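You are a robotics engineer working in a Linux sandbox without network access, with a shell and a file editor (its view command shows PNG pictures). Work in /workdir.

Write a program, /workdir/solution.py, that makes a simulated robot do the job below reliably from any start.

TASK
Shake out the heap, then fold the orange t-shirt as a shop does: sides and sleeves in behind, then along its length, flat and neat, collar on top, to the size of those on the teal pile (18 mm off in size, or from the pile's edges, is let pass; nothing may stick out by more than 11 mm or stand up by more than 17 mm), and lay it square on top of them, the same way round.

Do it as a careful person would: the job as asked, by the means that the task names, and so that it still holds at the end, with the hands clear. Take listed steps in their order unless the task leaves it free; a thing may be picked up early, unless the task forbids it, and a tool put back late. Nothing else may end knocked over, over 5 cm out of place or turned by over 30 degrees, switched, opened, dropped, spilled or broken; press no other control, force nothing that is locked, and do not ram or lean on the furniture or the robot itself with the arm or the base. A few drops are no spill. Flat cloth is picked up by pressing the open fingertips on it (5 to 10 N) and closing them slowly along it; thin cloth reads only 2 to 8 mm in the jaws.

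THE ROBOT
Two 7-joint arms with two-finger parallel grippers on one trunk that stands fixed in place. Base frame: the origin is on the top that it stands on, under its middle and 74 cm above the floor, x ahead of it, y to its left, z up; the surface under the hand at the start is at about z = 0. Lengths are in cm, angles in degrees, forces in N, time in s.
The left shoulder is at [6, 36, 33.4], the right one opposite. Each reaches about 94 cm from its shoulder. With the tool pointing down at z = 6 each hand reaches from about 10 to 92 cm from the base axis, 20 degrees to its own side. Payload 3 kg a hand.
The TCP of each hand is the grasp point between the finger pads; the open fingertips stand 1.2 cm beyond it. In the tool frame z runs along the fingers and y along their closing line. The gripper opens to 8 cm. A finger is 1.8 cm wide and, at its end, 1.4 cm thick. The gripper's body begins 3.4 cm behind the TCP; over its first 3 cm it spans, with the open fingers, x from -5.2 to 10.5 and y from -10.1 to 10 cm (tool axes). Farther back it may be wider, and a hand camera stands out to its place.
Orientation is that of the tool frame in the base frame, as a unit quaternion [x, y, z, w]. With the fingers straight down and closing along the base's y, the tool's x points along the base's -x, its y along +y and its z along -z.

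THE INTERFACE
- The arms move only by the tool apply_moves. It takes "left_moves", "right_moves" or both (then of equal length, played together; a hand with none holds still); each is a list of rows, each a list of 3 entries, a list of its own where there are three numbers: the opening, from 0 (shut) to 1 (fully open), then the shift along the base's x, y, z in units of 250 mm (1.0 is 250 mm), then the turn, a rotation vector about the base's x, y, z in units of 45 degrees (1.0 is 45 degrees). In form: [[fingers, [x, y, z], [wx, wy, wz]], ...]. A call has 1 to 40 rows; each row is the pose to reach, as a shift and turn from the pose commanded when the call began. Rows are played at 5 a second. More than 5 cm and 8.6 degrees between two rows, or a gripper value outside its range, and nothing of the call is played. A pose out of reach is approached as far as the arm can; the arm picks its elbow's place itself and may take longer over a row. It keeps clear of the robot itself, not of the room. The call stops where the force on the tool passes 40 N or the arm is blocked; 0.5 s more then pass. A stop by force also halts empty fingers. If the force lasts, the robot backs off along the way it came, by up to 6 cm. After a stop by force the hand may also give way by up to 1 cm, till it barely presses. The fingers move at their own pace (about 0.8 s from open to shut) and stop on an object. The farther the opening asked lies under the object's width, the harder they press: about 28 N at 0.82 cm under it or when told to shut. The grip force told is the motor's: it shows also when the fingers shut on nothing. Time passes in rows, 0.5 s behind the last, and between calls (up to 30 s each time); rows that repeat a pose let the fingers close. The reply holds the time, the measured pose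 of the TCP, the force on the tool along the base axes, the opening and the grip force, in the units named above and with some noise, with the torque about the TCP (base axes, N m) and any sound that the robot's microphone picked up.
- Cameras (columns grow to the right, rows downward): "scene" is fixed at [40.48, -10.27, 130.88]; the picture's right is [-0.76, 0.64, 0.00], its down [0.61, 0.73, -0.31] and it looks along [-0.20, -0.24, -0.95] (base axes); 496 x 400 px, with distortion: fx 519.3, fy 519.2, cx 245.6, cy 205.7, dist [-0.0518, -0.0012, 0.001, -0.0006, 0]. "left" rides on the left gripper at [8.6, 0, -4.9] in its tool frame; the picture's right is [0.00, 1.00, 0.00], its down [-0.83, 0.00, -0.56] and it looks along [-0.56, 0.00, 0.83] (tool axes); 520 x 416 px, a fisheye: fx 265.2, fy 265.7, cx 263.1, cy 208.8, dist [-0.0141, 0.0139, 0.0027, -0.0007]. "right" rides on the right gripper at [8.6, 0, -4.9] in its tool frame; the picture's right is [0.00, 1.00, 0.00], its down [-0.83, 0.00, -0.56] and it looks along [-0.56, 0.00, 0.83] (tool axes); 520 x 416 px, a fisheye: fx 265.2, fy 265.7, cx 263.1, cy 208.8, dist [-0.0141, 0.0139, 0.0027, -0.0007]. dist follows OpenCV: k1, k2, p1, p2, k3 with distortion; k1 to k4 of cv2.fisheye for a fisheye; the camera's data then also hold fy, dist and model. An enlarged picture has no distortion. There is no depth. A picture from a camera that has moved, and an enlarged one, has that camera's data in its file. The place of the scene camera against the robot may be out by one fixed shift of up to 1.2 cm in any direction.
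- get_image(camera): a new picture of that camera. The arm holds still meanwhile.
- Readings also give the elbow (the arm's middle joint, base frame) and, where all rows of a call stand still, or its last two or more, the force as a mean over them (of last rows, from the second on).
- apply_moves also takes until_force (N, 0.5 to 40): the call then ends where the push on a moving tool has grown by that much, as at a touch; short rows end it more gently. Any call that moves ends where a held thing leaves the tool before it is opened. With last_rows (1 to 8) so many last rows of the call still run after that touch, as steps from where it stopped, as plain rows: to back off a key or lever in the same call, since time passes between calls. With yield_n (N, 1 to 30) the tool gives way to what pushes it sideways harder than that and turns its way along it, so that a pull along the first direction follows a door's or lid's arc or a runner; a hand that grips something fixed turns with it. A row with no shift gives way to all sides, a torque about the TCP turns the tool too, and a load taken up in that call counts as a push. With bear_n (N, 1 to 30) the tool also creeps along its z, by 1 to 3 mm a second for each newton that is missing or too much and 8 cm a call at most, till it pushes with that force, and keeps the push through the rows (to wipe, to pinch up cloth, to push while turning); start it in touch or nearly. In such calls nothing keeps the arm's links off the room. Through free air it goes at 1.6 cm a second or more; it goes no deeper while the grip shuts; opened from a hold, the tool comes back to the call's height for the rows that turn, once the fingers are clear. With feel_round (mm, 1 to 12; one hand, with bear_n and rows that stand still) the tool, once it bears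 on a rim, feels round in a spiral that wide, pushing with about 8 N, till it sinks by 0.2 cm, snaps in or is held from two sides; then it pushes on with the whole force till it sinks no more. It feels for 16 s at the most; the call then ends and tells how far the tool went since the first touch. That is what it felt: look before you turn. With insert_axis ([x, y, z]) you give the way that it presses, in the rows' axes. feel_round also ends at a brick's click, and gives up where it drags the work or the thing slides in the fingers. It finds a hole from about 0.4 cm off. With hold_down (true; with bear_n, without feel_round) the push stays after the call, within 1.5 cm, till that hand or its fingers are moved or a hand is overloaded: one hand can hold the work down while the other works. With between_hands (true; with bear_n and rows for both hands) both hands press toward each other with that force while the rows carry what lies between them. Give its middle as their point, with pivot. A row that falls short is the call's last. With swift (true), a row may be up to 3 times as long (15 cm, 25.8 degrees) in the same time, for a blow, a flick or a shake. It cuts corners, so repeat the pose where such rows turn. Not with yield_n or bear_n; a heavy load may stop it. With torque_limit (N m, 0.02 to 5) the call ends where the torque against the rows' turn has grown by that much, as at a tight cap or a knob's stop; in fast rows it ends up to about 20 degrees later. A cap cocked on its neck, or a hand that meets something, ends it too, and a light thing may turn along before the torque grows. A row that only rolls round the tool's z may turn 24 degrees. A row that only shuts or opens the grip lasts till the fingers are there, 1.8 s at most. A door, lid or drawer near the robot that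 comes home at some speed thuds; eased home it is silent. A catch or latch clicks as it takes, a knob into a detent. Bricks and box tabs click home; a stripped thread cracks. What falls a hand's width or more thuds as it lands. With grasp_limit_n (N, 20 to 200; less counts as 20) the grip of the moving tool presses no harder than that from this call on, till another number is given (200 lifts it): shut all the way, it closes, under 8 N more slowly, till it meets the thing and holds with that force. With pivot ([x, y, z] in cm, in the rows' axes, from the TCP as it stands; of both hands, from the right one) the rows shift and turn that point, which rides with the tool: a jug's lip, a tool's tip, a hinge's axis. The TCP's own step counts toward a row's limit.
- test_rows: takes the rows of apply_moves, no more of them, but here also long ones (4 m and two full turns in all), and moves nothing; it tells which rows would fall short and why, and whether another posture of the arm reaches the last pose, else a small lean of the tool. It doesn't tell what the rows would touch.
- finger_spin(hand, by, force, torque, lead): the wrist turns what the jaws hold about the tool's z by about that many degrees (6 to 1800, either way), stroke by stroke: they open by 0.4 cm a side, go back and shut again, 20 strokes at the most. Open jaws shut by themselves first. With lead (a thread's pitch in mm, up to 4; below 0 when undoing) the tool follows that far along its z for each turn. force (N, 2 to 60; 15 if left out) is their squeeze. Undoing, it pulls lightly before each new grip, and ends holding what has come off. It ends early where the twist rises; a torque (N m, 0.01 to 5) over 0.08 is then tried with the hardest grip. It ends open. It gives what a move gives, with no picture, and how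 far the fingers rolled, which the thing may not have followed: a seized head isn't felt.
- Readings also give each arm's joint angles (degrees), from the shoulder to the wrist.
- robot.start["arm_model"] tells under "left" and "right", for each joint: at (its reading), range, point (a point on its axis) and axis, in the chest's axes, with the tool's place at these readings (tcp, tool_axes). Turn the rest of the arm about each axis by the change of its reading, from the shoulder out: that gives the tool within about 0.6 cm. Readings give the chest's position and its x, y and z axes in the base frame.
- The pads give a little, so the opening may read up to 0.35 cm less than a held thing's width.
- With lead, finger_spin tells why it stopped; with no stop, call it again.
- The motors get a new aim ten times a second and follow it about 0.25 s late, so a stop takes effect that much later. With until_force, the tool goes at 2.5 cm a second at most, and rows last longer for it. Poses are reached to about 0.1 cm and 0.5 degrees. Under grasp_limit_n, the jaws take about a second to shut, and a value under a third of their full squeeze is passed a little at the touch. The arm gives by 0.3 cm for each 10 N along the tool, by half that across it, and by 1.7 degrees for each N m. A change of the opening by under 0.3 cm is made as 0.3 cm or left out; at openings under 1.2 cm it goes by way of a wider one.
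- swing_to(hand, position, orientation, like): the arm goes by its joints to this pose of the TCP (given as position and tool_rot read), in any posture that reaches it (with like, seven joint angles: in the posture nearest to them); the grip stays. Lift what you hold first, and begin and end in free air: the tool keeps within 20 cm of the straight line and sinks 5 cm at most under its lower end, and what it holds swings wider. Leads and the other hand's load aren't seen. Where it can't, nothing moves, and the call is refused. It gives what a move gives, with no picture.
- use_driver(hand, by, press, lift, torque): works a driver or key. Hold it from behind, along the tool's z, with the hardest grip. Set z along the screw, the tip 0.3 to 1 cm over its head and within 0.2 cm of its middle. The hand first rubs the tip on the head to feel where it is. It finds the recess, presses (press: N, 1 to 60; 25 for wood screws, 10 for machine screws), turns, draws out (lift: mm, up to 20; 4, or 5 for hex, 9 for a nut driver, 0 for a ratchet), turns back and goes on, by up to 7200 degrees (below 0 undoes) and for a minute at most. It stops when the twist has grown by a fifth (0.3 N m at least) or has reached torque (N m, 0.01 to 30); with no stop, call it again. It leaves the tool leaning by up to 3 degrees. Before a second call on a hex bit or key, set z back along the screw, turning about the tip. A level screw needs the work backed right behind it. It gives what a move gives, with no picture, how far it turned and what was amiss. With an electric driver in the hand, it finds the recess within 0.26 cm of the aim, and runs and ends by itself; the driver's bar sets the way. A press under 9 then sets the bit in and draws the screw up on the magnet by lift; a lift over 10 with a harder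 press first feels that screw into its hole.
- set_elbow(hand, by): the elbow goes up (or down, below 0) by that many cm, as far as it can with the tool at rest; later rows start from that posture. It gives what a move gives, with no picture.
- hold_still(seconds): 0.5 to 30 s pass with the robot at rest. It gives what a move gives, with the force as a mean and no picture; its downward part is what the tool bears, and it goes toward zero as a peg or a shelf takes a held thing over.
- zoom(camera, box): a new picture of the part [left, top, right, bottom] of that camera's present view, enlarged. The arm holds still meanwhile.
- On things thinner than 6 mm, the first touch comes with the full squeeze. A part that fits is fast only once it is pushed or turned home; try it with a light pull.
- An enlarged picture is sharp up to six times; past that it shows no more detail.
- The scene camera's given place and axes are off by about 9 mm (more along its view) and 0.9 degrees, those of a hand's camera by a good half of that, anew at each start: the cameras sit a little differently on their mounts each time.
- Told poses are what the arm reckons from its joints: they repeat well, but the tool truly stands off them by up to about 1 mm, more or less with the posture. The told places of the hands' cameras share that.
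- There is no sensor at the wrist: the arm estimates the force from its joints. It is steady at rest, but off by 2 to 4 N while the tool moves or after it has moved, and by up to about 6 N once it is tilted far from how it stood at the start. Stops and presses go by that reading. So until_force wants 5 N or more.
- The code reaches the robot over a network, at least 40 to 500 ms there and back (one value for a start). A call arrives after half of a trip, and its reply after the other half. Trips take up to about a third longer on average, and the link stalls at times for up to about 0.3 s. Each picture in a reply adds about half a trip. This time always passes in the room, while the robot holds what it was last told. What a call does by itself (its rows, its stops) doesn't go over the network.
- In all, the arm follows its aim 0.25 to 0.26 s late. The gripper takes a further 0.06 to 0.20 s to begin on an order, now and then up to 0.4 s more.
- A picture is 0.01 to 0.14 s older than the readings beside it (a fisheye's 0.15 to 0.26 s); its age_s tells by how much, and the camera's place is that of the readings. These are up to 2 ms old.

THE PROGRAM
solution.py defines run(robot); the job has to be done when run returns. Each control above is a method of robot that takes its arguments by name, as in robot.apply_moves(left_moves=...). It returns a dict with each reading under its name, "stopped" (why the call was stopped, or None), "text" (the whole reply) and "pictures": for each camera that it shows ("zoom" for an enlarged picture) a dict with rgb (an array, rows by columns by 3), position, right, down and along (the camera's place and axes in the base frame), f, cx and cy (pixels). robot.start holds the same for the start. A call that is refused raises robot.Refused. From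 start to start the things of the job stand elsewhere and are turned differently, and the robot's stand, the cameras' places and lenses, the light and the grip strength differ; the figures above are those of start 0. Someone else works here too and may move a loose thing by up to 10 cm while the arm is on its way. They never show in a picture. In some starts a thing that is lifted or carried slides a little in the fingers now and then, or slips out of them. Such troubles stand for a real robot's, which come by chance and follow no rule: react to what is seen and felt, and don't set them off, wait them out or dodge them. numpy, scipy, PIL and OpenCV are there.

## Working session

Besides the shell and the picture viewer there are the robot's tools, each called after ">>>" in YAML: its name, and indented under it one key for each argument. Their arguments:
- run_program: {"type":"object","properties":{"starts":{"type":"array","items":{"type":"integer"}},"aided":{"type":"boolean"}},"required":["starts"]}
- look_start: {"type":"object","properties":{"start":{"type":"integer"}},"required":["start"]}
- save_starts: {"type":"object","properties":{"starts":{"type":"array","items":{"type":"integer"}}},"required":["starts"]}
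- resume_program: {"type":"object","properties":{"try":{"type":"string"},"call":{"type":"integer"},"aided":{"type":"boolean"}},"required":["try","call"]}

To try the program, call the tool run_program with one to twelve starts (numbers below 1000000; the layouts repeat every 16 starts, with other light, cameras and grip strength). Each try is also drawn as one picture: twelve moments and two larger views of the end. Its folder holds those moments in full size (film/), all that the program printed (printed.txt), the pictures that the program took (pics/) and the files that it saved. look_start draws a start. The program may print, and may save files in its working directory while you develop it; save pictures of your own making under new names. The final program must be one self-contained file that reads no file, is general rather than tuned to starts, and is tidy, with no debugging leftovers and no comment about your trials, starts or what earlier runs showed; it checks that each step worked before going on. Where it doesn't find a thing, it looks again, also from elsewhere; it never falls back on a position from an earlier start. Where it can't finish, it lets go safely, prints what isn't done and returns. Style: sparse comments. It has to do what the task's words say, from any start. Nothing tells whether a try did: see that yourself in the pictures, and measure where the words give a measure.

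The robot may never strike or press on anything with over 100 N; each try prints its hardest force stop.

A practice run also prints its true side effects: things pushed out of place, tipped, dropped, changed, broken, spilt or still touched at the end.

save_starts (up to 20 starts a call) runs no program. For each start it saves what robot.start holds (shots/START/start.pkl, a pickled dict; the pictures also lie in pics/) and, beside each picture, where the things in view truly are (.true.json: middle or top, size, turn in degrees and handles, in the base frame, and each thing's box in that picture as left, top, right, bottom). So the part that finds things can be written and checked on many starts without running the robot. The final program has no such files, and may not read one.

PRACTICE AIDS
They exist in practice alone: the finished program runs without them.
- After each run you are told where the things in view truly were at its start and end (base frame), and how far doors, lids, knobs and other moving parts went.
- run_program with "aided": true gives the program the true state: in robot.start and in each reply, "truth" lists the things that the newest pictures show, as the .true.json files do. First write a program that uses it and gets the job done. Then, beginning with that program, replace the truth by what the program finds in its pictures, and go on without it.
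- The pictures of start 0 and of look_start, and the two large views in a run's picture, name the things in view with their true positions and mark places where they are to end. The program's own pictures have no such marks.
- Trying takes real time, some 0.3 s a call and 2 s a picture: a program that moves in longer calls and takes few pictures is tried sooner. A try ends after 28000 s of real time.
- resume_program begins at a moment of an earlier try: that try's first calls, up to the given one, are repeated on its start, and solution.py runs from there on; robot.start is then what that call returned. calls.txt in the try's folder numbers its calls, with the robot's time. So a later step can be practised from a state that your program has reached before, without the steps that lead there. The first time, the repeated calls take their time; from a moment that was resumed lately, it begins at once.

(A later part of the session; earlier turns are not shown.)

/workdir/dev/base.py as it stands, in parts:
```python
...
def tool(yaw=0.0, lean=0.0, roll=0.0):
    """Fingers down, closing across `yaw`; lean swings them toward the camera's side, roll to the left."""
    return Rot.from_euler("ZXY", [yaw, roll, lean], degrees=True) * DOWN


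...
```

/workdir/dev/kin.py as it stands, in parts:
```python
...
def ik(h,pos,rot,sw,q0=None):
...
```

View /workdir/pics/a.png

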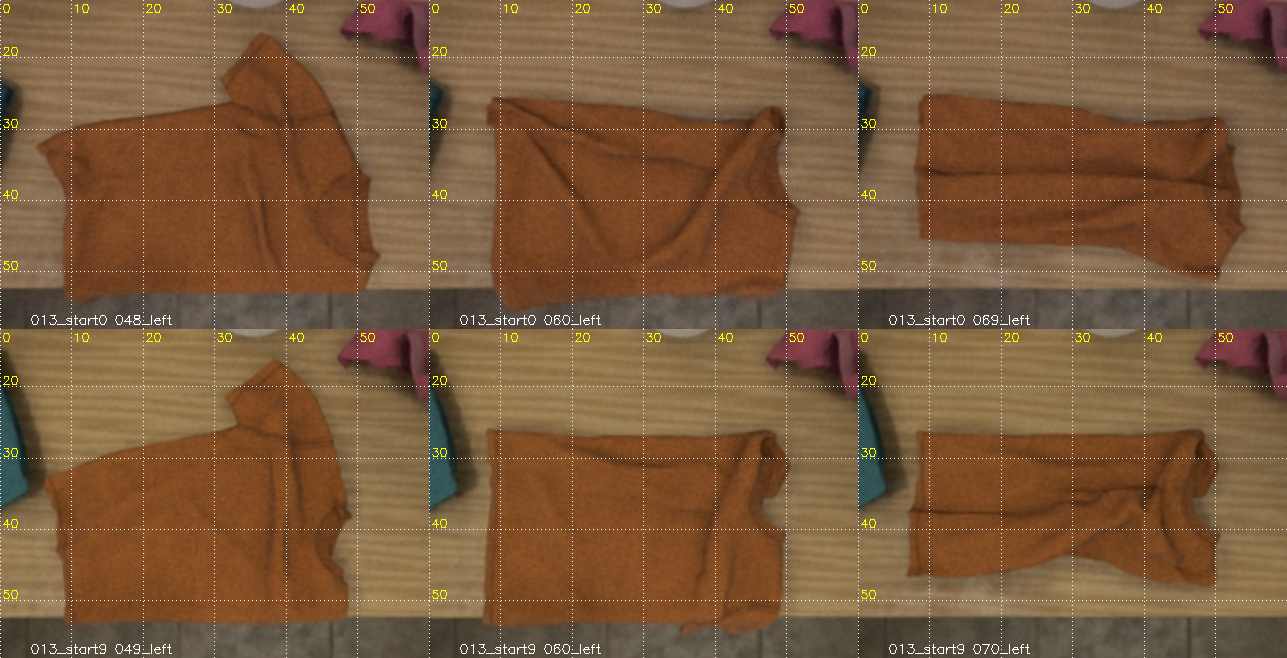

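```bash
cd /workdir; cat > /tmp/s4.py <<'EOF'
import sys; sys.path.insert(0,'/workdir/dev')
from kin import *
for p,yaw in(([19.5,-21.6,7.5],82),([20,-15,7.5],90)):
  for lean,roll in((-8,0),(0,15),(-8,20)):
    out=[]
    for sw in(0,25,45,65,85):
        best=min((ik('right',np.array(p),tool(yaw,lean,roll),sw,q0) for q0 in([-60,60,70,160,-110,40,-20],[40,20,0,165,0,5,-60],[-30,30,60,160,-140,20,30])),key=lambda r:r[1])
        if best[1]<.05: out.append((sw,best[0].round().astype(int).tolist()))
    print(p,lean,roll,out)
EOF
python /tmp/s4.py
```

```text
[19.5, -21.6, 7.5] -8 0 []
[19.5, -21.6, 7.5] 0 15 [(0, [28, 15, 0, 155, -158, -24, 105])]
[19.5, -21.6, 7.5] -8 20 [(0, [15, 17, 0, 158, -142, -25, 77])]
[20, -15, 7.5] -8 0 [(0, [75, -2, 0, 174, 88, 2, -103]), (25, [-19, 24, 88, 171, 91, -21, -115]), (45, [-63, 42, 80, 174, -98, 34, 22])]
[20, -15, 7.5] 0 15 [(0, [55, -5, 1, 174, 33, 23, -66]), (25, [-59, 24, 89, 173, -40, 25, -17]), (45, [-60, 44, 81, 170, -66, 41, -1]), (65, [-63, 63, 79, 169, -78, 59, 6]), (85, [-67, 83, 76, 168, -87, 78, 8])]
[20, -15, 7.5] -8 20 [(0, [54, -5, 0, 173, 52, 27, -85]), (45, [-63, 43, 77, 172, -62, 33, -10]), (65, [-69, 63, 74, 170, -77, 51, -2]), (85, [-74, 82, 72, 169, -86, 70, 1])]
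```

```bash
cd /workdir; ls; ls dev; ls runs | tail -20; cat dev/base.py dev/shape.py
```

```text
__pycache__
dev
pics
runs
shots
solution.py
start0
base.py
build.sh
common.py
dbg.py
dry.py
exp1.py
exp2.py
fake.py
job.py
kin.py
main.py
shape.py
sheet.py
show.sh
smoke.py
viz.py
008_start3
008_start6
008_start9
009_start0
009_start3
009_start6
009_start9
010_start6
011_start0
011_start1
011_start3
012_start0
012_start1
012_start3
013_start0
013_start1
013_start13
013_start3
013_start6
013_start9
import numpy as np
import cv2
from scipy import ndimage, optimize, stats
from scipy.spatial.transform import Rotation as Rot

HANDS = ("left", "right")
OTHER = {"left": "right", "right": "left"}
SIDE = {"left": 1, "right": -1}
SHOULDER = {"left": np.array([6.0, 36.0, 33.4]), "right": np.array([6.0, -36.0, 33.4])}
DOWN = Rot.from_quat([0, 1, 0, 0])
TIP = 1.24
WRIST_NEAR, WRIST_FAR = 25.0, 69.5
BOX = (-6.0, 66.0, -96.0, 80.0)
RES = 0.2


def unit(v):
    v = np.asarray(v, float)
    return v / max(np.linalg.norm(v), 1e-9)


def at(xy, z):
    return np.array([xy[0], xy[1], z], float)


def heading(v):
    return np.degrees(np.arctan2(v[1], v[0]))


def tool(yaw=0.0, lean=0.0, roll=0.0):
    """Fingers down, closing across `yaw`; lean swings them toward the camera's side, roll to the left."""
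    return Rot.from_euler("ZXY", [yaw, roll, lean], degrees=True) * DOWN


def wrist_gap(hand, pos, rot):
    axis = rot.apply([0, 0, 1])
    v = SHOULDER[hand] - (pos - 20.7 * axis)
    along = np.sum(v * axis, -1)
    return np.hypot(np.sqrt(np.maximum(np.sum(v * v, -1) - along**2, 0)) - 8.8, along)


def eased(hand, pos, rot):
    """The least lean toward or away from the shoulder that keeps the wrist in reach."""
    gap = wrist_gap(hand, pos, rot)
    if WRIST_NEAR <= gap <= WRIST_FAR:
        return rot
    out = pos - SHOULDER[hand]
    axis = unit([out[1], -out[0], 0]) * (1 if gap > WRIST_FAR else -1)
    turns = Rot.from_rotvec(np.arange(0, 80, 0.5)[:, None] * axis, degrees=True) * rot
    gaps = wrist_gap(hand, pos, turns)
    return turns[int(np.argmin(np.maximum(0, np.maximum(gaps - WRIST_FAR, WRIST_NEAR - gaps))))]


class Arms:
    def __init__(self, robot):
        self.robot = robot
        self.last = robot.start
        self.pos, self.rot, self.aim = {}, {}, {}
        self.sync()
        self.grip = {h: min(1.0, robot.start[h + "_opening"] / 8) * (robot.start[h + "_grip_force"] < 5) for h in HANDS}

    def sync(self, hands=HANDS):
        for h in hands:
            self.pos[h] = np.array(self.last[h + "_position"], float)
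            self.rot[h] = Rot.from_quat(self.last[h + "_tool_rot"])
            t = self.rot[h] * DOWN.inv()
            yaw, roll, lean = t.as_euler("ZXY", degrees=True)
            low = -150 if h == "left" else -60
            self.aim.setdefault(h, np.array([(yaw - low + 90) % 360 + low - 90, lean, roll]))

    def play(self, paths, **kw):
        n = max(len(p) for p in paths.values())
        paths = {h: list(p) + [p[-1]] * (n - len(p)) for h, p in paths.items()}
        for i in range(0, n, 40):
            args = {}
            for h, path in paths.items():
                args[h + "_moves"] = [[float(g), ((p - self.pos[h]) / 25).tolist(),
                                       ((r * self.rot[h].inv()).as_rotvec(degrees=True) / 45).tolist()]
                                      for p, r, g in path[i:i + 40]]
            self.last = self.robot.apply_moves(**args, **kw)
            for h, path in paths.items():
                p, r, g = path[i:i + 40][-1]
                self.pos[h], self.rot[h], self.grip[h] = np.array(p, float), r, g
            if self.last["stopped"] or "out of reach" in self.last["text"]:
                self.sync(paths)
                say(self.last, "SHORT", True)
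                return False
        return True

    def plan(self, ways, step, turn):
        """ways: for each hand equally many (position, (yaw, lean), grip); None keeps a value."""
        state = {h: (self.pos[h], self.aim[h], self.grip[h]) for h in ways}
        off = {h: (self.rot[h] * eased(h, self.pos[h], tool(*self.aim[h])).inv()).as_rotvec() for h in ways}
        rows = {h: [] for h in ways}
        for k in range(len(next(iter(ways.values())))):
            legs = {}
            for h in ways:
                new = (list(ways[h][k]) + [None] * 3)[:3]
                new = [a if b is None else np.array(b, float) for a, b in zip(state[h], new)]
                new[1] = np.r_[new[1], 0][:3]
                legs[h], state[h] = (state[h], new), new

            def pose(h, t):
                (p0, a0, _), (p1, a1, g) = legs[h]
                p = p0 + (p1 - p0) * t
                return p, Rot.from_rotvec(off[h] * (1 - t) * (k == 0)) * eased(h, p, tool(*(a0 + (a1 - a0) * t))), float(g)

            ts = np.linspace(0, 1, 33)
            cost = np.full(32, 1e-6)
            for h in ways:
                fine = [pose(h, t) for t in ts]
                cost = np.maximum(cost, [max(np.linalg.norm(b[0] - a[0]) / step, np.degrees((b[1] * a[1].inv()).magnitude()) / turn)
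                                         for a, b in zip(fine, fine[1:])])
            total = np.r_[0, np.cumsum(cost)]
            n = int(np.ceil(total[-1]))
            for t in np.interp(np.arange(1, n + 1) / n * total[-1], total, ts):
                for h in ways:
                    rows[h].append(pose(h, t))
        return rows, {h: state[h][1] for h in ways}

    def go(self, step=4.5, turn=7.5, **ways):
        rows, aim = self.plan(ways, step, turn)
        self.aim.update(aim)
        return self.play(rows, **({"swift": True} if step > 5 or turn > 8.6 else {}))

    def swing(self, hand, pos, aim, like):
        """Go to a pose in free air and arrive there in a given posture."""
        try:
            self.last = self.robot.swing_to(hand=hand, position=[float(v) for v in pos], orientation=tool(*aim).as_quat().tolist(), like=like)
        except self.robot.Refused:
            log("swing refused", hand)
            return self.go(**{hand: [(pos, aim)]})
        self.aim[hand] = np.r_[aim, 0][:3].astype(float)
        self.sync([hand])
        say(self.last, "swing", True)
        return not self.last["stopped"]

    def pinch(self, hands, force=7, rows=4):
        paths = {h: [(self.pos[h], self.rot[h], self.grip[h])] * 2 +
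                 [(self.pos[h], self.rot[h], self.grip[h] * (1 - k / rows)) for k in range(1, rows + 1)] for h in hands}
        self.play(paths, bear_n=force)
        self.sync(hands)


def project(pic, pts):
    d = np.asarray(pts, float) - pic["position"]
    x, y, z = d @ pic["right"], d @ pic["down"], d @ pic["along"]
    k = pic.get("dist")
    if pic.get("model") == "fisheye":
        r = np.hypot(x, y) + 1e-9
        t = np.arctan2(r, z)
        s = t * (1 + k[0] * t**2 + k[1] * t**4 + k[2] * t**6 + k[3] * t**8) / r
        u, v, bad = x * s, y * s, t > 1.05
    else:
        bad = z < 1e-3
        z = np.where(bad, 1, z)
        u, v = x / z, y / z
    return np.where(bad[..., None], -1e4, np.stack([pic["f"] * u + pic["cx"], pic.get("fy", pic["f"]) * v + pic["cy"]], -1))


def plane(box, res, z=0.0):
    X, Y = np.meshgrid(np.arange(box[0], box[1], res), np.arange(box[2], box[3], res), indexing="ij")
    return np.stack([X, Y, np.full_like(X, z)], -1)


def sample(pic, image, pts):
    uv = project(pic, pts).astype(np.float32)
    return cv2.remap(image, uv[..., 0], uv[..., 1], cv2.INTER_LINEAR)


def ortho(pic, box, res, z=0.0):
    return sample(pic, pic["rgb"], plane(box, res, z))


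def hues(pic):
    log = np.log(cv2.GaussianBlur(pic["rgb"].astype(np.float32), (0, 0), 0.8) + 3)
    return np.dstack([log[..., 0] - log[..., 1], log[..., 1] - log[..., 2], log[..., 0]])


def wood_hue(pic):
    h = sample(pic, hues(pic), plane((-5, 50, -85, 70), 0.5)).reshape(-1, 3)
    h = h[(h[:, 2] > 3.5) & (h[:, 1] > 0.12) & (h[:, 0] > -0.1)]
    h = h[h[:, 0] < np.percentile(h[:, 0], 25) + 0.1]
    return np.median(h[:, :2], 0)


def orange(pic, wood):
    h = hues(pic)
    return np.where((h[..., 1] > wood[1] - 0.08) & (h[..., 2] > 2.3), h[..., 0] - wood[0], 0).astype(np.float32)


def biggest(mask):
    lab, n = ndimage.label(mask)
    return lab == 1 + np.argmax(np.bincount(lab.ravel())[1:]) if n else mask


def zoom_on(robot, hand, pic, xy, half, z=0.5):
    uv = project(pic, np.array([[xy[0] + a, xy[1] + b, z] for a in (-half, half) for b in (-half, half)]))
    h, w = pic["rgb"].shape[:2]
    lo, hi = np.maximum(uv.min(0), 0), np.minimum(uv.max(0), [w - 1, h - 1])
    return robot.zoom(camera=hand, box=[int(v) for v in (*lo, *hi)])["pictures"]["zoom"]


# ---------------------------------------------------------------- the shirt's cut
# u runs across the shirt from its middle, v down it from the line of the neck points.
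HALF_CUT = np.array([[0, 1.3], [3, 1.0], [5.65, 0], [6.8, 1.0], [16, 4.5], [27.3, 11.5], [21.5, 21], [17.4, 19.6], [16.6, 47.4], [0, 47.4]])
CUT = np.vstack([HALF_CUT, HALF_CUT[-2:0:-1] * [-1, 1]])
LENGTH = 47.4
SLEEVE, HEM = HALF_CUT[5], HALF_CUT[8]


def cut_distance():
    grid = np.zeros((1400, 1400), np.uint8)
    cv2.fillPoly(grid, [np.round((CUT[:, ::-1] + [45, 70]) * 10).astype(np.int32)], 1)
    return ((ndimage.distance_transform_edt(1 - grid) - ndimage.distance_transform_edt(grid)) / 10).astype(np.float32)


CUT_DISTANCE = cut_distance()


def across(v):
    return np.array([-v[1], v[0]])


def toward(angle):
    return np.array([np.cos(np.radians(angle)), np.sin(np.radians(angle))])


class Lie:
    """The cut laid on the table, perhaps with one straight fold; the part with the neck stays in place."""

    def __init__(self, q):
        self.q = np.array(q, float)
        self.down = toward(q[2])
        self.side = across(self.down)
        self.axes = np.array([self.side * q[3], self.down * q[3] + self.side * q[4]])
        self.origin = self.q[:2] - np.array([0, LENGTH / 2]) @ self.axes
        self.fold = (toward(q[5]), q[6] + toward(q[5]) @ self.q[:2]) if len(q) > 5 else None
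        self.miss = 1.0

    def depth(self, xy):
        return xy @ self.fold[0] - self.fold[1] if self.fold else np.full(np.shape(xy)[:-1], 99.0)

    def mirror(self, xy):
        return xy - 2 * self.depth(xy)[..., None] * self.fold[0]

    def unfolded(self, uv):
        return self.origin + np.asarray(uv, float) @ self.axes

    def place(self, uv):
        xy = self.unfolded(uv)
        return np.where(self.depth(xy)[..., None] < 0, self.mirror(xy), xy) if self.fold else xy

    def cut(self, xy):
        return (np.asarray(xy, float) - self.origin) @ np.linalg.inv(self.axes)

    def layer(self, xy):
        return ndimage.map_coordinates(CUT_DISTANCE, ((self.cut(xy).reshape(-1, 2) + [70, 45]) * 10).T, order=1, mode="nearest")

    def outside(self, xy):
        if not self.fold:
            return self.layer(xy)
        return np.maximum(np.minimum(self.layer(xy), self.layer(self.mirror(xy))), -self.depth(xy))


def fit_lie(view, folded):
    """The lie whose outline best matches the shirt's; `miss` is the share of area that differs."""
    pts = view.xy[view.shirt]
    near = ndimage.distance_transform_edt(~view.shirt) * RES < 14
    known = (view.shirt | view.table) & near

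    def cells(k):
        keep = known[::k, ::k]
        return view.xy[::k, ::k][keep], view.shirt[::k, ::k][keep].astype(float), (k * RES) ** 2

    def errors(q, grid, soft):
        xy, seen, area = grid
        lie = Lie(q)
        e = (np.clip(0.5 - lie.outside(xy) / soft, 0, 1) - seen) * np.sqrt(area)
        return np.r_[e, (q[3] - 1) * 120, q[4] * 60]

    coarse, fine = cells(10), cells(3)
    mid = pts.mean(0)
    inner = plane((-28, 28, 0, LENGTH), 2.0)[..., :2].reshape(-1, 2)
    inner = inner[Lie([LENGTH / 2, 0, 0, 1, 0]).layer(inner[:, ::-1]) < 0]
    guesses = []
    if not folded:
        guesses = [[*(mid + s), a, 1, 0] for a in range(0, 360, 15) for s in ([0, 0], [5, 0])]
    else:
        hull = cv2.approxPolyDP(cv2.convexHull(pts.astype(np.float32)), 1.5, True)[:, 0]
        edges = sorted(zip(hull, np.roll(hull, -1, 0)), key=lambda e: -np.linalg.norm(e[0] - e[1]))
        for a, b in edges[:3]:
            t = unit(b - a)
            n = across(t) * np.sign(across(t) @ (mid - a))
            for angle in range(0, 360, 12):
                for gap in range(-6, 22, 4):
                    q = np.array([*(a + n * gap), angle, 1, 0, heading(n), -gap])
                    q[:2] += t * ((mid - Lie(q).place(inner).mean(0)) @ t)
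                    if Lie(q).depth(Lie(q).origin) > -3:
                        guesses.append(q)
    guesses.sort(key=lambda q: np.sum(errors(q, coarse, 4) ** 2))
    scale = np.array([1, 1, 3, 0.03, 0.03, 3, 1])[:len(guesses[0])]

    def refine(q, grid, soft):
        q = np.array(q, float)
        r = optimize.least_squares(lambda d: errors(q + (d - 1) * scale, grid, soft), np.ones(len(q)), diff_step=0.03, max_nfev=25)
        return r.cost, q + (r.x - 1) * scale

    _, q = min((refine(q, coarse, 4) for q in guesses[:12]), key=lambda r: r[0])
    lie = Lie(refine(q, fine, 1.2)[1])
    lie.miss = np.mean((lie.outside(fine[0]) < 0) != (fine[1] > 0)) / np.mean(fine[1])
    return lie


class View:
    """Pictures laid onto a level plane and sorted into shirt, pile, table and unknown."""

    def __init__(self, shots, z=0.4):
        P = plane(BOX, RES, z)
        self.xy = P[..., :2]
        best = np.full(P.shape[:2], np.inf)
        hue = np.zeros(P.shape, np.float32)
        for pic, wood in shots:
            h = sample(pic, hues(pic), P)
            far = np.linalg.norm(P - pic["position"], axis=2) ** 2 / pic["position"][2] / pic["f"]
            h[..., :2] -= wood
            use = (sample(pic, np.ones(pic["rgb"].shape[:2], np.float32), P) > 0.999) & (h[..., 2] > 2.3)
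            far = np.where((h[..., 1] < -0.13) & (h[..., 0] > -0.3), far * 100, far)
            use &= far < best
            hue[use], best[use] = h[use], far[use]
        seen = np.isfinite(best)
        warm = seen & (hue[..., 1] > -0.1)
        self.shirt = ndimage.binary_fill_holes(biggest(ndimage.binary_opening(warm & (hue[..., 0] > 0.15), iterations=2)))
        self.table = warm & (np.abs(hue[..., 0]) < 0.15) & ~self.shirt
        self.pile = ndimage.binary_fill_holes(biggest(ndimage.binary_opening(seen & (hue[..., 0] < -0.3), iterations=2)))
```

```bash
cd /workdir; cat dev/job.py dev/main.py dev/dbg.py dev/build.sh dev/show.sh dev/sheet.py
```

```text
class Setback(Exception):
    pass


def pinch_aim(hand, xy, yaw, lean=0):
    """Yaw within the wrist's range and the lean nearest to the wanted one that reaches xy, or None."""
    middle = heading(np.asarray(xy) - SHOULDER[hand][:2]) - 45 * SIDE[hand]
    yaw = middle + (yaw - middle + 180) % 360 - 180
    if abs(yaw - middle) < 152:
        for a in sorted(range(-12, 31), key=lambda a: abs(a - lean)):
            if WRIST_NEAR <= wrist_gap(hand, at(xy, 1.6), tool(yaw, a)) <= WRIST_FAR:
                return yaw, a


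def snap(view, xy, margin, front):
    """The point nearest to xy that lies `margin` inside the shirt's outline and well on the table."""
    inside = ndimage.distance_transform_edt(~view.table) * RES
    pts = view.xy[view.shirt & (np.abs(inside - margin) < 0.15) & (view.xy[..., 0] < front - 2.8)]
    return pts[np.argmin(np.linalg.norm(pts - xy, axis=1))]


def edge_line(pts, down, sign, skip=(7, 3)):
    """A side edge as a point and a direction; sign picks the side."""
    v, u = pts @ down, pts @ across(down) * sign
    bins = np.arange(v.min() + skip[0], v.max() - skip[1], 1.0)
    far = np.array([u[np.abs(v - b) < 0.5].max() for b in bins])
    slope, offset = stats.siegelslopes(far, bins)
    point = down * bins.mean() + across(down) * sign * (offset + slope * bins.mean() + RES / 2)
    return point, unit(down + across(down) * sign * slope)


def ends(pts, point, down):
    """Where a line through the shirt enters and leaves it."""
    v = ((pts - point) @ down)[np.abs((pts - point) @ across(down)) < 0.6]
    return point + down * v.min(), point + down * v.max()


LOOK = ([44, 33, 48], (0, 22), 1)
PARK = {"left": ([42, 52, 45], (-45, 0), 1), "right": ([38, -38, 38], (45, 0), 1)}
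FACING = {"left": -90, "right": 90}


class Job:
    def __init__(self, robot):
        self.robot, self.arms, self.wood = robot, Arms(robot), {}

    def go(self, step=4.5, turn=7.5, **ways):
        if not self.arms.go(step, turn, **ways):
            raise Setback(self.arms.last["stopped"] or "a place was out of reach")

    def picture(self, hand):
        reply = self.robot.get_image(camera=hand)
        truth(reply)
        pic = reply["pictures"][hand]
        if hand not in self.wood:
            self.wood[hand] = wood_hue(pic)
        return pic

    def view(self, *hands, z=0.4):
        self.shots = [(self.picture(h), self.wood[h]) for h in hands]
        return View(self.shots, z)

    def holds(self, hand):
        return self.arms.grip[hand] == 0 and self.arms.last[hand + "_opening"] > 0.12

    def take(self, opening=0.4, top=0.4, above=12, **spots):
        """Pinch the cloth at each hand's (xy, aim)."""
        arms = self.arms
        for attempt in range(3):
            self.go(**{h: [(at(xy, top + above), aim, opening), (at(xy, top + 4),), (at(xy, top + 1.7),)] for h, (xy, aim) in spots.items()})
            arms.pinch(list(spots), rows=2)
            say(arms.last, "pinch", True)
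            spots = {h: s for h, s in spots.items() if not self.holds(h)}
            if not spots:
                return
            self.go(**{h: [(arms.pos[h] + [0, 0, 3],), (None, None, opening)] for h in spots})
        raise Setback("the cloth would not come between the fingers")

    def release(self, *hands, opening=0.35):
        arms = self.arms
        self.go(**{h: [(None, None, opening)] for h in hands})
        self.go(**{h: [(arms.pos[h] + [0, 0, 3],), (arms.pos[h] + [0, 0, 14],)] for h in hands})

    def shake(self, *hands, depth=9):
        arms = self.arms
        if not arms.play({h: [(arms.pos[h] - [0, 0, depth * s], arms.rot[h], 0) for s in (1, 0, 1, 0, 0)] for h in hands}, swift=True):
            raise Setback("the shake was cut short")

    def survey(self):
        self.go(left=[LOOK, ()], right=[([36, -45, 35], (0, 20), 1), ()])
        view = self.view("left", "right")
        self.front = np.percentile([view.xy[column, j, 0].max() for j, column in enumerate(view.table.T) if column.any()], 50)
        self.pile_left = view.xy[view.pile][:, 1].max()
        log("front", self.front, "pile left", self.pile_left)
        return view

    def take_tip(self, view):
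        pts = view.xy[view.shirt]
        d = unit([1, 0.55])
        xy = pts[np.argmax(pts @ d)] - 1.2 * d
        log("tip", xy)
        aim = pinch_aim("left", xy, heading(xy - SHOULDER["left"][:2]) + 180)
        if aim and MODE != "D":
            self.go(left=[([42, 0, 35], (aim[0] / 2, 0)), (at(xy + 3 * d, 22), aim)], right=[([25, -70, 42], (0, 0)), ()])
            self.take(0.5, left=(xy, aim))
            self.go(left=[(at(xy + [1, 4], 30),), ([36, -28, 58], (-170, 0))])
            self.go(left=[([38, 5, 66], (-110, 0))], right=[([36, -50, 42], (45, 0))])
            return "left"
        aim = pinch_aim("right", xy, heading(d), 10)
        self.go(right=[(at(xy + 3 * d, 16), aim)])
        self.take(0.5, right=(xy, aim))
        self.go(right=[(at(xy + [4, 0], 62), (45, 0))], left=[PARK["left"]])
        return "right"

    def hang_length(self, watcher):
        pic, pos = self.picture(watcher), self.arms.pos[OTHER[watcher]]
        side = at(across(unit((pos - pic["position"])[:2])), 0)
        S, Z = np.meshgrid(np.arange(-25, 25, RES), np.arange(0, pos[2], RES))
        P = at(pos, 0) + S[..., None] * side + Z[..., None] * np.array([0, 0, 1])
        seen = biggest(ndimage.binary_opening(sample(pic, orange(pic, self.wood[watcher]), P) > 0.15, iterations=2))
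        if not seen.any():
            raise Setback("nothing hangs from the hand")
        return pos[2] - Z[seen].min()

    def take_lowest(self, hand):
        """Shake the shirt from one hand, trail its lowest tip on the table and pinch that with the other."""
        other = OTHER[hand]
        s = SIDE[other]
        y = 26 + 10 * s
        self.go(**{hand: [([38, y - 14 * s, 66], (FACING[hand], 0))], other: [([40, y + 30 * s, 42], (FACING[other], -38), 1)]})
        self.shake(hand)
        self.robot.hold_still(seconds=0.8)
        length = self.hang_length(other)
        log("length", length)
        self.go(**{hand: [([38, y, length + 3],), ([38, y - 30 * s, max(length - 24, 12)],)]})
        self.go(**{other: [([38, y + 4 * s, 22], (FACING[other], 0), 0.6), ()]})
        view = self.view(other)
        pts = view.xy[view.shirt]
        tip = pts[pts[:, 1] * s > (pts[:, 1] * s).max() - 1].mean(0)
        xy = tip + 1.8 * unit(pts[np.linalg.norm(pts - tip, axis=1) < 5].mean(0) - tip)
        log("tail", tip, xy)
        self.take(0.55, **{other: (xy, pinch_aim(other, xy, FACING[other]))})
        return length

    def lay_diagonal(self, length):
        span = length + 1
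        self.go(left=[([40, 40, 40], (-90, 0)), ([40, 36 + span / 2, 45],)], right=[([40, 5, 40], (90, 0)), ([40, 36 - span / 2, 45],)])
        self.shake(*HANDS, depth=7)
        y = 37 + span / 2
        self.go(left=[([54, y, 31],), ([26.5, y, 3.5],)], right=[([54, y - span, 31],), ([19.5, y - span, 3.5], (90, 5))])
        self.release("left")
        self.go(left=[LOOK, ()])

    def spread(self, hand):
        for attempt in range(3):
            for regrasp in range(4):
                length = self.take_lowest(hand)
                if length > 48:
                    break
                self.go(**{hand: [(None, None, 1)]})
                self.go(**{hand: [(self.arms.pos[hand] + [0, 5 * SIDE[hand], 20],)], OTHER[hand]: [(self.arms.pos[OTHER[hand]] + [0, 0, 25],)]})
                hand = OTHER[hand]
            self.lay_diagonal(length)
            view = self.view("left")
            lie = fit_lie(view, True)
            log("lie", lie.q, "miss", lie.miss)
            zoom_on(self.robot, "left", self.shots[0][0], lie.place([0, 3]), 10)
            held = self.arms.pos["right"][:2]
            if np.linalg.norm(lie.place(HEM) - held) < 10:
                return view, lie
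            self.release("right")
            self.go(right=[PARK["right"]])
            xy = snap(view, held, 1.5, self.front)
            self.take(0.5, left=(xy, pinch_aim("left", xy, -90)))
            self.go(left=[([38, 25, 55],)])
            hand = "left"
        raise Setback("the shirt would not open")

    def lay_open(self, view, lie):
        """Hold the shirt by one side and lay it out front up, collar to the left."""
        xy = snap(view, lie.place([GRIP_U, 0.62 * GRIP_U - 3.6]), 1.7, self.front)
        grip, corner = lie.cut(xy), HEM - [1.0, 1.3]
        log("sleeve", xy, grip)
        self.take(left=(xy, pinch_aim("left", xy, heading(lie.down))))
        hem = max(9, self.pile_left + 1.5)
        yl, yr = hem + LENGTH - grip[1], hem + LENGTH - corner[1]
        rise, end = grip[0] - corner[0], self.front - 8.8 + corner[0]
        self.go(left=[([44, yl - 6, 30], (-90, 0)), ([38, yl, 52 + rise],)], right=[([32, yr + 2, 30], (90, 0)), ([38, yr, 52],)])
        self.shake(*HANDS, depth=6)
        self.picture("left")
        self.go(step=3.5, left=[([19.5, yl, 47 + rise],), (), (), ([19.5, yl, 44 + rise],), ([end - 1, yl, 4 + rise],), ([end + rise - 1, yl, 3],)],
                right=[([19.5, yr, 47],), (), (), ([19.5, yr, 44],), ([end - 1, yr, 4],), ([end - 0.5, yr, 3],)])
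        say(self.arms.last, "laid open", True)
        self.release(*HANDS)
        self.go(left=[LOOK, ()], right=[PARK["right"], ()])
        view = self.view("left")
        lie = fit_lie(view, False)
        log("open", lie.q, "miss", lie.miss)
        zoom_on(self.robot, "left", self.shots[0][0], lie.place([0, 3]), 10)
        return view, lie

    def take_line(self, view, point, down):
        """Pinch both ends of a fold line that runs down the shirt."""
        top, hem = ends(view.xy[view.shirt], point, down)
        top, hem = top + 2.3 * down, hem - 2.0 * down
        self.take(left=(top, pinch_aim("left", top, heading(down))), right=(hem, pinch_aim("right", hem, heading(-down), 10)))
        return top, hem

    def fold_inner(self, view, lie):
        a, b = lie.place([[-HALF_TOP, 3], [-HALF_HEM, LENGTH]])
        top, hem = self.take_line(view, a, unit(b - a))
        x, span = self.front - 25, np.linalg.norm(top - hem)
        yr = max(9, self.pile_left + 1.5) + 2
        yl = yr + span
        self.go(step=3, left=[([x + 21, yl, 21], (-90, 0)), (), (), ([x + 1.5, yl, 3.2],), ([x, yl, 2.6],)],
                right=[([x + 21, yr, 21], (90, 10)), (), (), ([x + 1.5, yr, 3.2],), ([x, yr, 2.6],)])
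        say(self.arms.last, "inner", True)
        self.release(*HANDS)
        self.go(left=[LOOK, ()], right=[PARK["right"], ()])
        return self.view("left", z=0.7)

    def fold_outer(self, view):
        point, down = edge_line(view.xy[view.shirt], np.array([0, -1.0]), -1)
        log("inner edge", point, heading(down))
        a = point - 20 * down + across(down) * 2 * HALF_TOP
        b = point + 20 * down + across(down) * 2 * HALF_HEM
        top, hem = self.take_line(view, a, unit(b - a))
        out = at(across(down), 0)

        def way(xy, height):
            base, up = at(xy, 1.6), np.array([0, 0, 1.0])
            return [(base + height * (up - 0.8 * out),), (base + height * up - (height + 1) * out,), (), (), (base + 1.6 * up - 2 * out,), (base + up - 0.7 * out,)]

        self.go(step=2.5, left=way(top, 18), right=way(hem, HEM_LIFT))
        say(self.arms.last, "outer", True)
        self.release(*HANDS)
        self.go(left=[LOOK, ()], right=[PARK["right"], ()])
        return self.view("left", z=0.8)

    def find_pile(self):
        self.go(left=[([38, -8, 42], (0, 25), 1), ()], right=[([30, -60, 40], (20, 0)), ()])
        view = self.view("left", z=3.6)
        pts = view.xy[view.pile].astype(np.float32)
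        centre, size, angle = cv2.minAreaRect(pts)
        down = toward((angle + 45) % 90 - 45)
        zoom_on(self.robot, "left", self.shots[0][0], centre, 17, 4)
        log("pile", np.array(centre), np.array(size), heading(down) + 90)
        return np.array(centre), down

    def reach_middle(self, inner, outer):
        side = unit(outer - inner)
        aims = {"left": pinch_aim("left", outer, heading(-side), -12), "right": pinch_aim("right", inner, heading(side), -12)}
        self.arms.swing("left", [50, 33, 18], (-180, -12), [-81, 20, 84, 138, -23, 55, -159])
        self.arms.swing("right", [34, 12, 20], (0, -12), [12, 15, 51, 128, -35, 42, 87])
        self.go(left=[(at(outer + 2 * side, 12), aims["left"])], right=[(at(inner - 8 * across(side), 10), aims["right"])])
        return {"left": (outer, aims["left"]), "right": (inner, aims["right"])}

    def lay_on_pile(self, inner, outer, centre, along):
        """Lift the shirt by its cross fold and lay it on the pile, free ends first."""
        start, half = (inner + outer) / 2, np.linalg.norm(outer - inner) / 2
        first, last = heading(outer - inner), heading(along) + 90

        def ways(*poses):
            return {h: [(at(xy + SIDE[h] * half * toward(yaw), z), (yaw - 90 - 90 * SIDE[h], -12, -SIDE[h] * roll)) for xy, z, yaw, roll in poses]
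                    for h in HANDS}

        top, far = 4.1, centre + along * 12.2
        over, clear, turning = far - along * 22.5, start + [3, -10], far - along * 10
        carry = [(start + [0.5, -1], 8, first, 0), (start + [3, -7], 19, first + 8, 0), (clear, 32, first + 20, 0)]
        carry += [(clear + (turning - clear) * t, 33.5, first + 20 + (last - first - 20) * t, ROLL * t) for t in (0.25, 0.5, 0.75, 1)]
        self.go(step=2.5, turn=6, **ways(*carry, *[(over, top + 28, last, ROLL)] * 6))
        say(self.arms.last, "over", True)
        self.robot.get_image(camera="scene")
        self.go(step=2, **ways((over, top + 25.5, last, ROLL), (far - 2 * along, top + 4, last, ROLL), (far - 0.5 * along, top + 2.8, last, ROLL)))
        say(self.arms.last, "stacked", True)

    def stack(self, view):
        pts = view.xy[view.shirt]
        (p, a), (q, b) = (edge_line(pts, np.array([0, -1.0]), s) for s in (-1, 1))
        down = unit(a + b)
        side = across(down)
        v = (pts @ down).min() + FOLD_AT
        p, q = p + a * (v - p @ down) / (a @ down), q + b * (v - q @ down) / (b @ down)
        log("strip", p, q, "width", (q - p) @ side, heading(a), heading(b), "length", np.ptp(pts @ down))
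        centre, along = self.find_pile()
        inner, outer = p + INSET * side, q - INSET * side
        spots = self.reach_middle(inner, outer)
        self.take(0.45, 1.0, 5, **spots)
        self.lay_on_pile(inner, outer, centre, along)
        self.release(*HANDS)
        self.go(left=[([45, 20, 35], (-45, 0))], right=[([35, -50, 35], (45, 0))])
        self.go(left=[([38, -8, 42], (0, 25), 1), ()], right=[([30, -60, 40], (20, 0)), ()])
        self.view("left", z=5)
        zoom_on(self.robot, "left", self.shots[0][0], centre, 17, 5)


GRIP_U, HALF_TOP, HALF_HEM, HEM_LIFT, FOLD_AT, MODE, INSET, ROLL = 20, 10.5, 10.0, 11, 24.4, "A", 2.3, 25

def run(robot):
    global MODE
    k = variant(robot, 3)
    MODE = "D" if k == 1 else "A"
    log("MODE", MODE)
    job = Job(robot)
    try:
        hand = job.take_tip(job.survey())
        view, lie = job.spread(hand)
        view, lie = job.lay_open(view, lie)
        view = job.fold_inner(view, lie)
        view = job.fold_outer(view)
        job.stack(view)
    except Setback as e:
        print("setback", e)
        for h in HANDS:
            job.picture(h)

import pickle, time
T0 = time.time()
LOG = open("log.txt", "w")
def log(*a):
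    print(*[np.round(x, 1).tolist() if isinstance(x, np.ndarray) else round(float(x), 2) if isinstance(x, (float, np.floating)) else x for x in a], file=LOG, flush=True)
def say(r, tag="", loud=False):
    extra = [l for l in r["text"].split("\n") if not l.startswith(("left_", "right_", "time_s", "chest", "left joints", "right joints"))]
    log(tag, "real %.0f sim %.1f" % (time.time() - T0, r["time_s"]), "L", np.array(r["left_position"]), r["left_opening"], r["left_force"][2], "R", np.array(r["right_position"]), r["right_opening"], r["right_force"][2], r["stopped"] or "", extra or "")
    if loud: log("    joints", r["left_joint angles"], r["right_joint angles"])
def truth(r, show=True):
    for t in r.get("truth", []) if not isinstance(r.get("truth"), dict) else r["truth"].get("things", []):
        if "orange" in t["name"]:
            c = np.array(t["own_corners"] + [t["neck"]])
            if show: log("   truth", c, "open", t["lies_open"], "top", t["top_z"])
            return t
def variant(robot, n):
    return int(round(robot.start["left_position"][0] * 100)) % n
#!/bin/bash
cd /workdir/dev; cat base.py shape.py dbg.py job.py ${1:-main.py} > ../solution.py; python -m pyflakes ../solution.py 2>/dev/null; python -m py_compile ../solution.py
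#!/bin/bash
# usage: show.sh RUN [grep-pattern]
for d in /workdir/runs/$1_start*; do echo "== $(basename $d)"; grep -E "${2:-.}" $d/log.txt | sed 's/out of reach, approached as far as the arm can//g; s/the arm would meet the other arm/MEET/g; s/real [0-9]* //; s/, /,/g' | cut -c1-${3:-260}; done
import sys; sys.path.insert(0,'/workdir/dev')
from viz import *
def sheet(paths,n=3,B=(5,62,-32,76),res=0.25,out='/workdir/pics/a.png',z=0.4):
    ims=[]
    for p in paths:
        pic=loadpic(p)
        if 'zoom' in p or 'scene' in p or pic['along'][2]>-0.6:
            im=pic['rgb'][:,:,::-1]; H=int((B[1]-B[0])/res); im=cv2.resize(im,(im.shape[1]*H//im.shape[0],H),interpolation=cv2.INTER_AREA)
        else: im=grid(ortho(pic,B,res,z),B,res)
        im=np.clip(im*(105/max(40,np.median(im[im>8]))*0.8),0,255).astype(np.uint8).copy()
        cv2.putText(im,p.split('runs/')[1].replace('/pics/',' ')[:-4],(30,im.shape[0]-5),0,0.45,(255,255,255),1); ims.append(im)
    cv2.imwrite(out,tile(ims,n))
if __name__=='__main__':
    sheet([p for a in sys.argv[1:] for p in sorted(glob.glob('/workdir/runs/'+a))])
```

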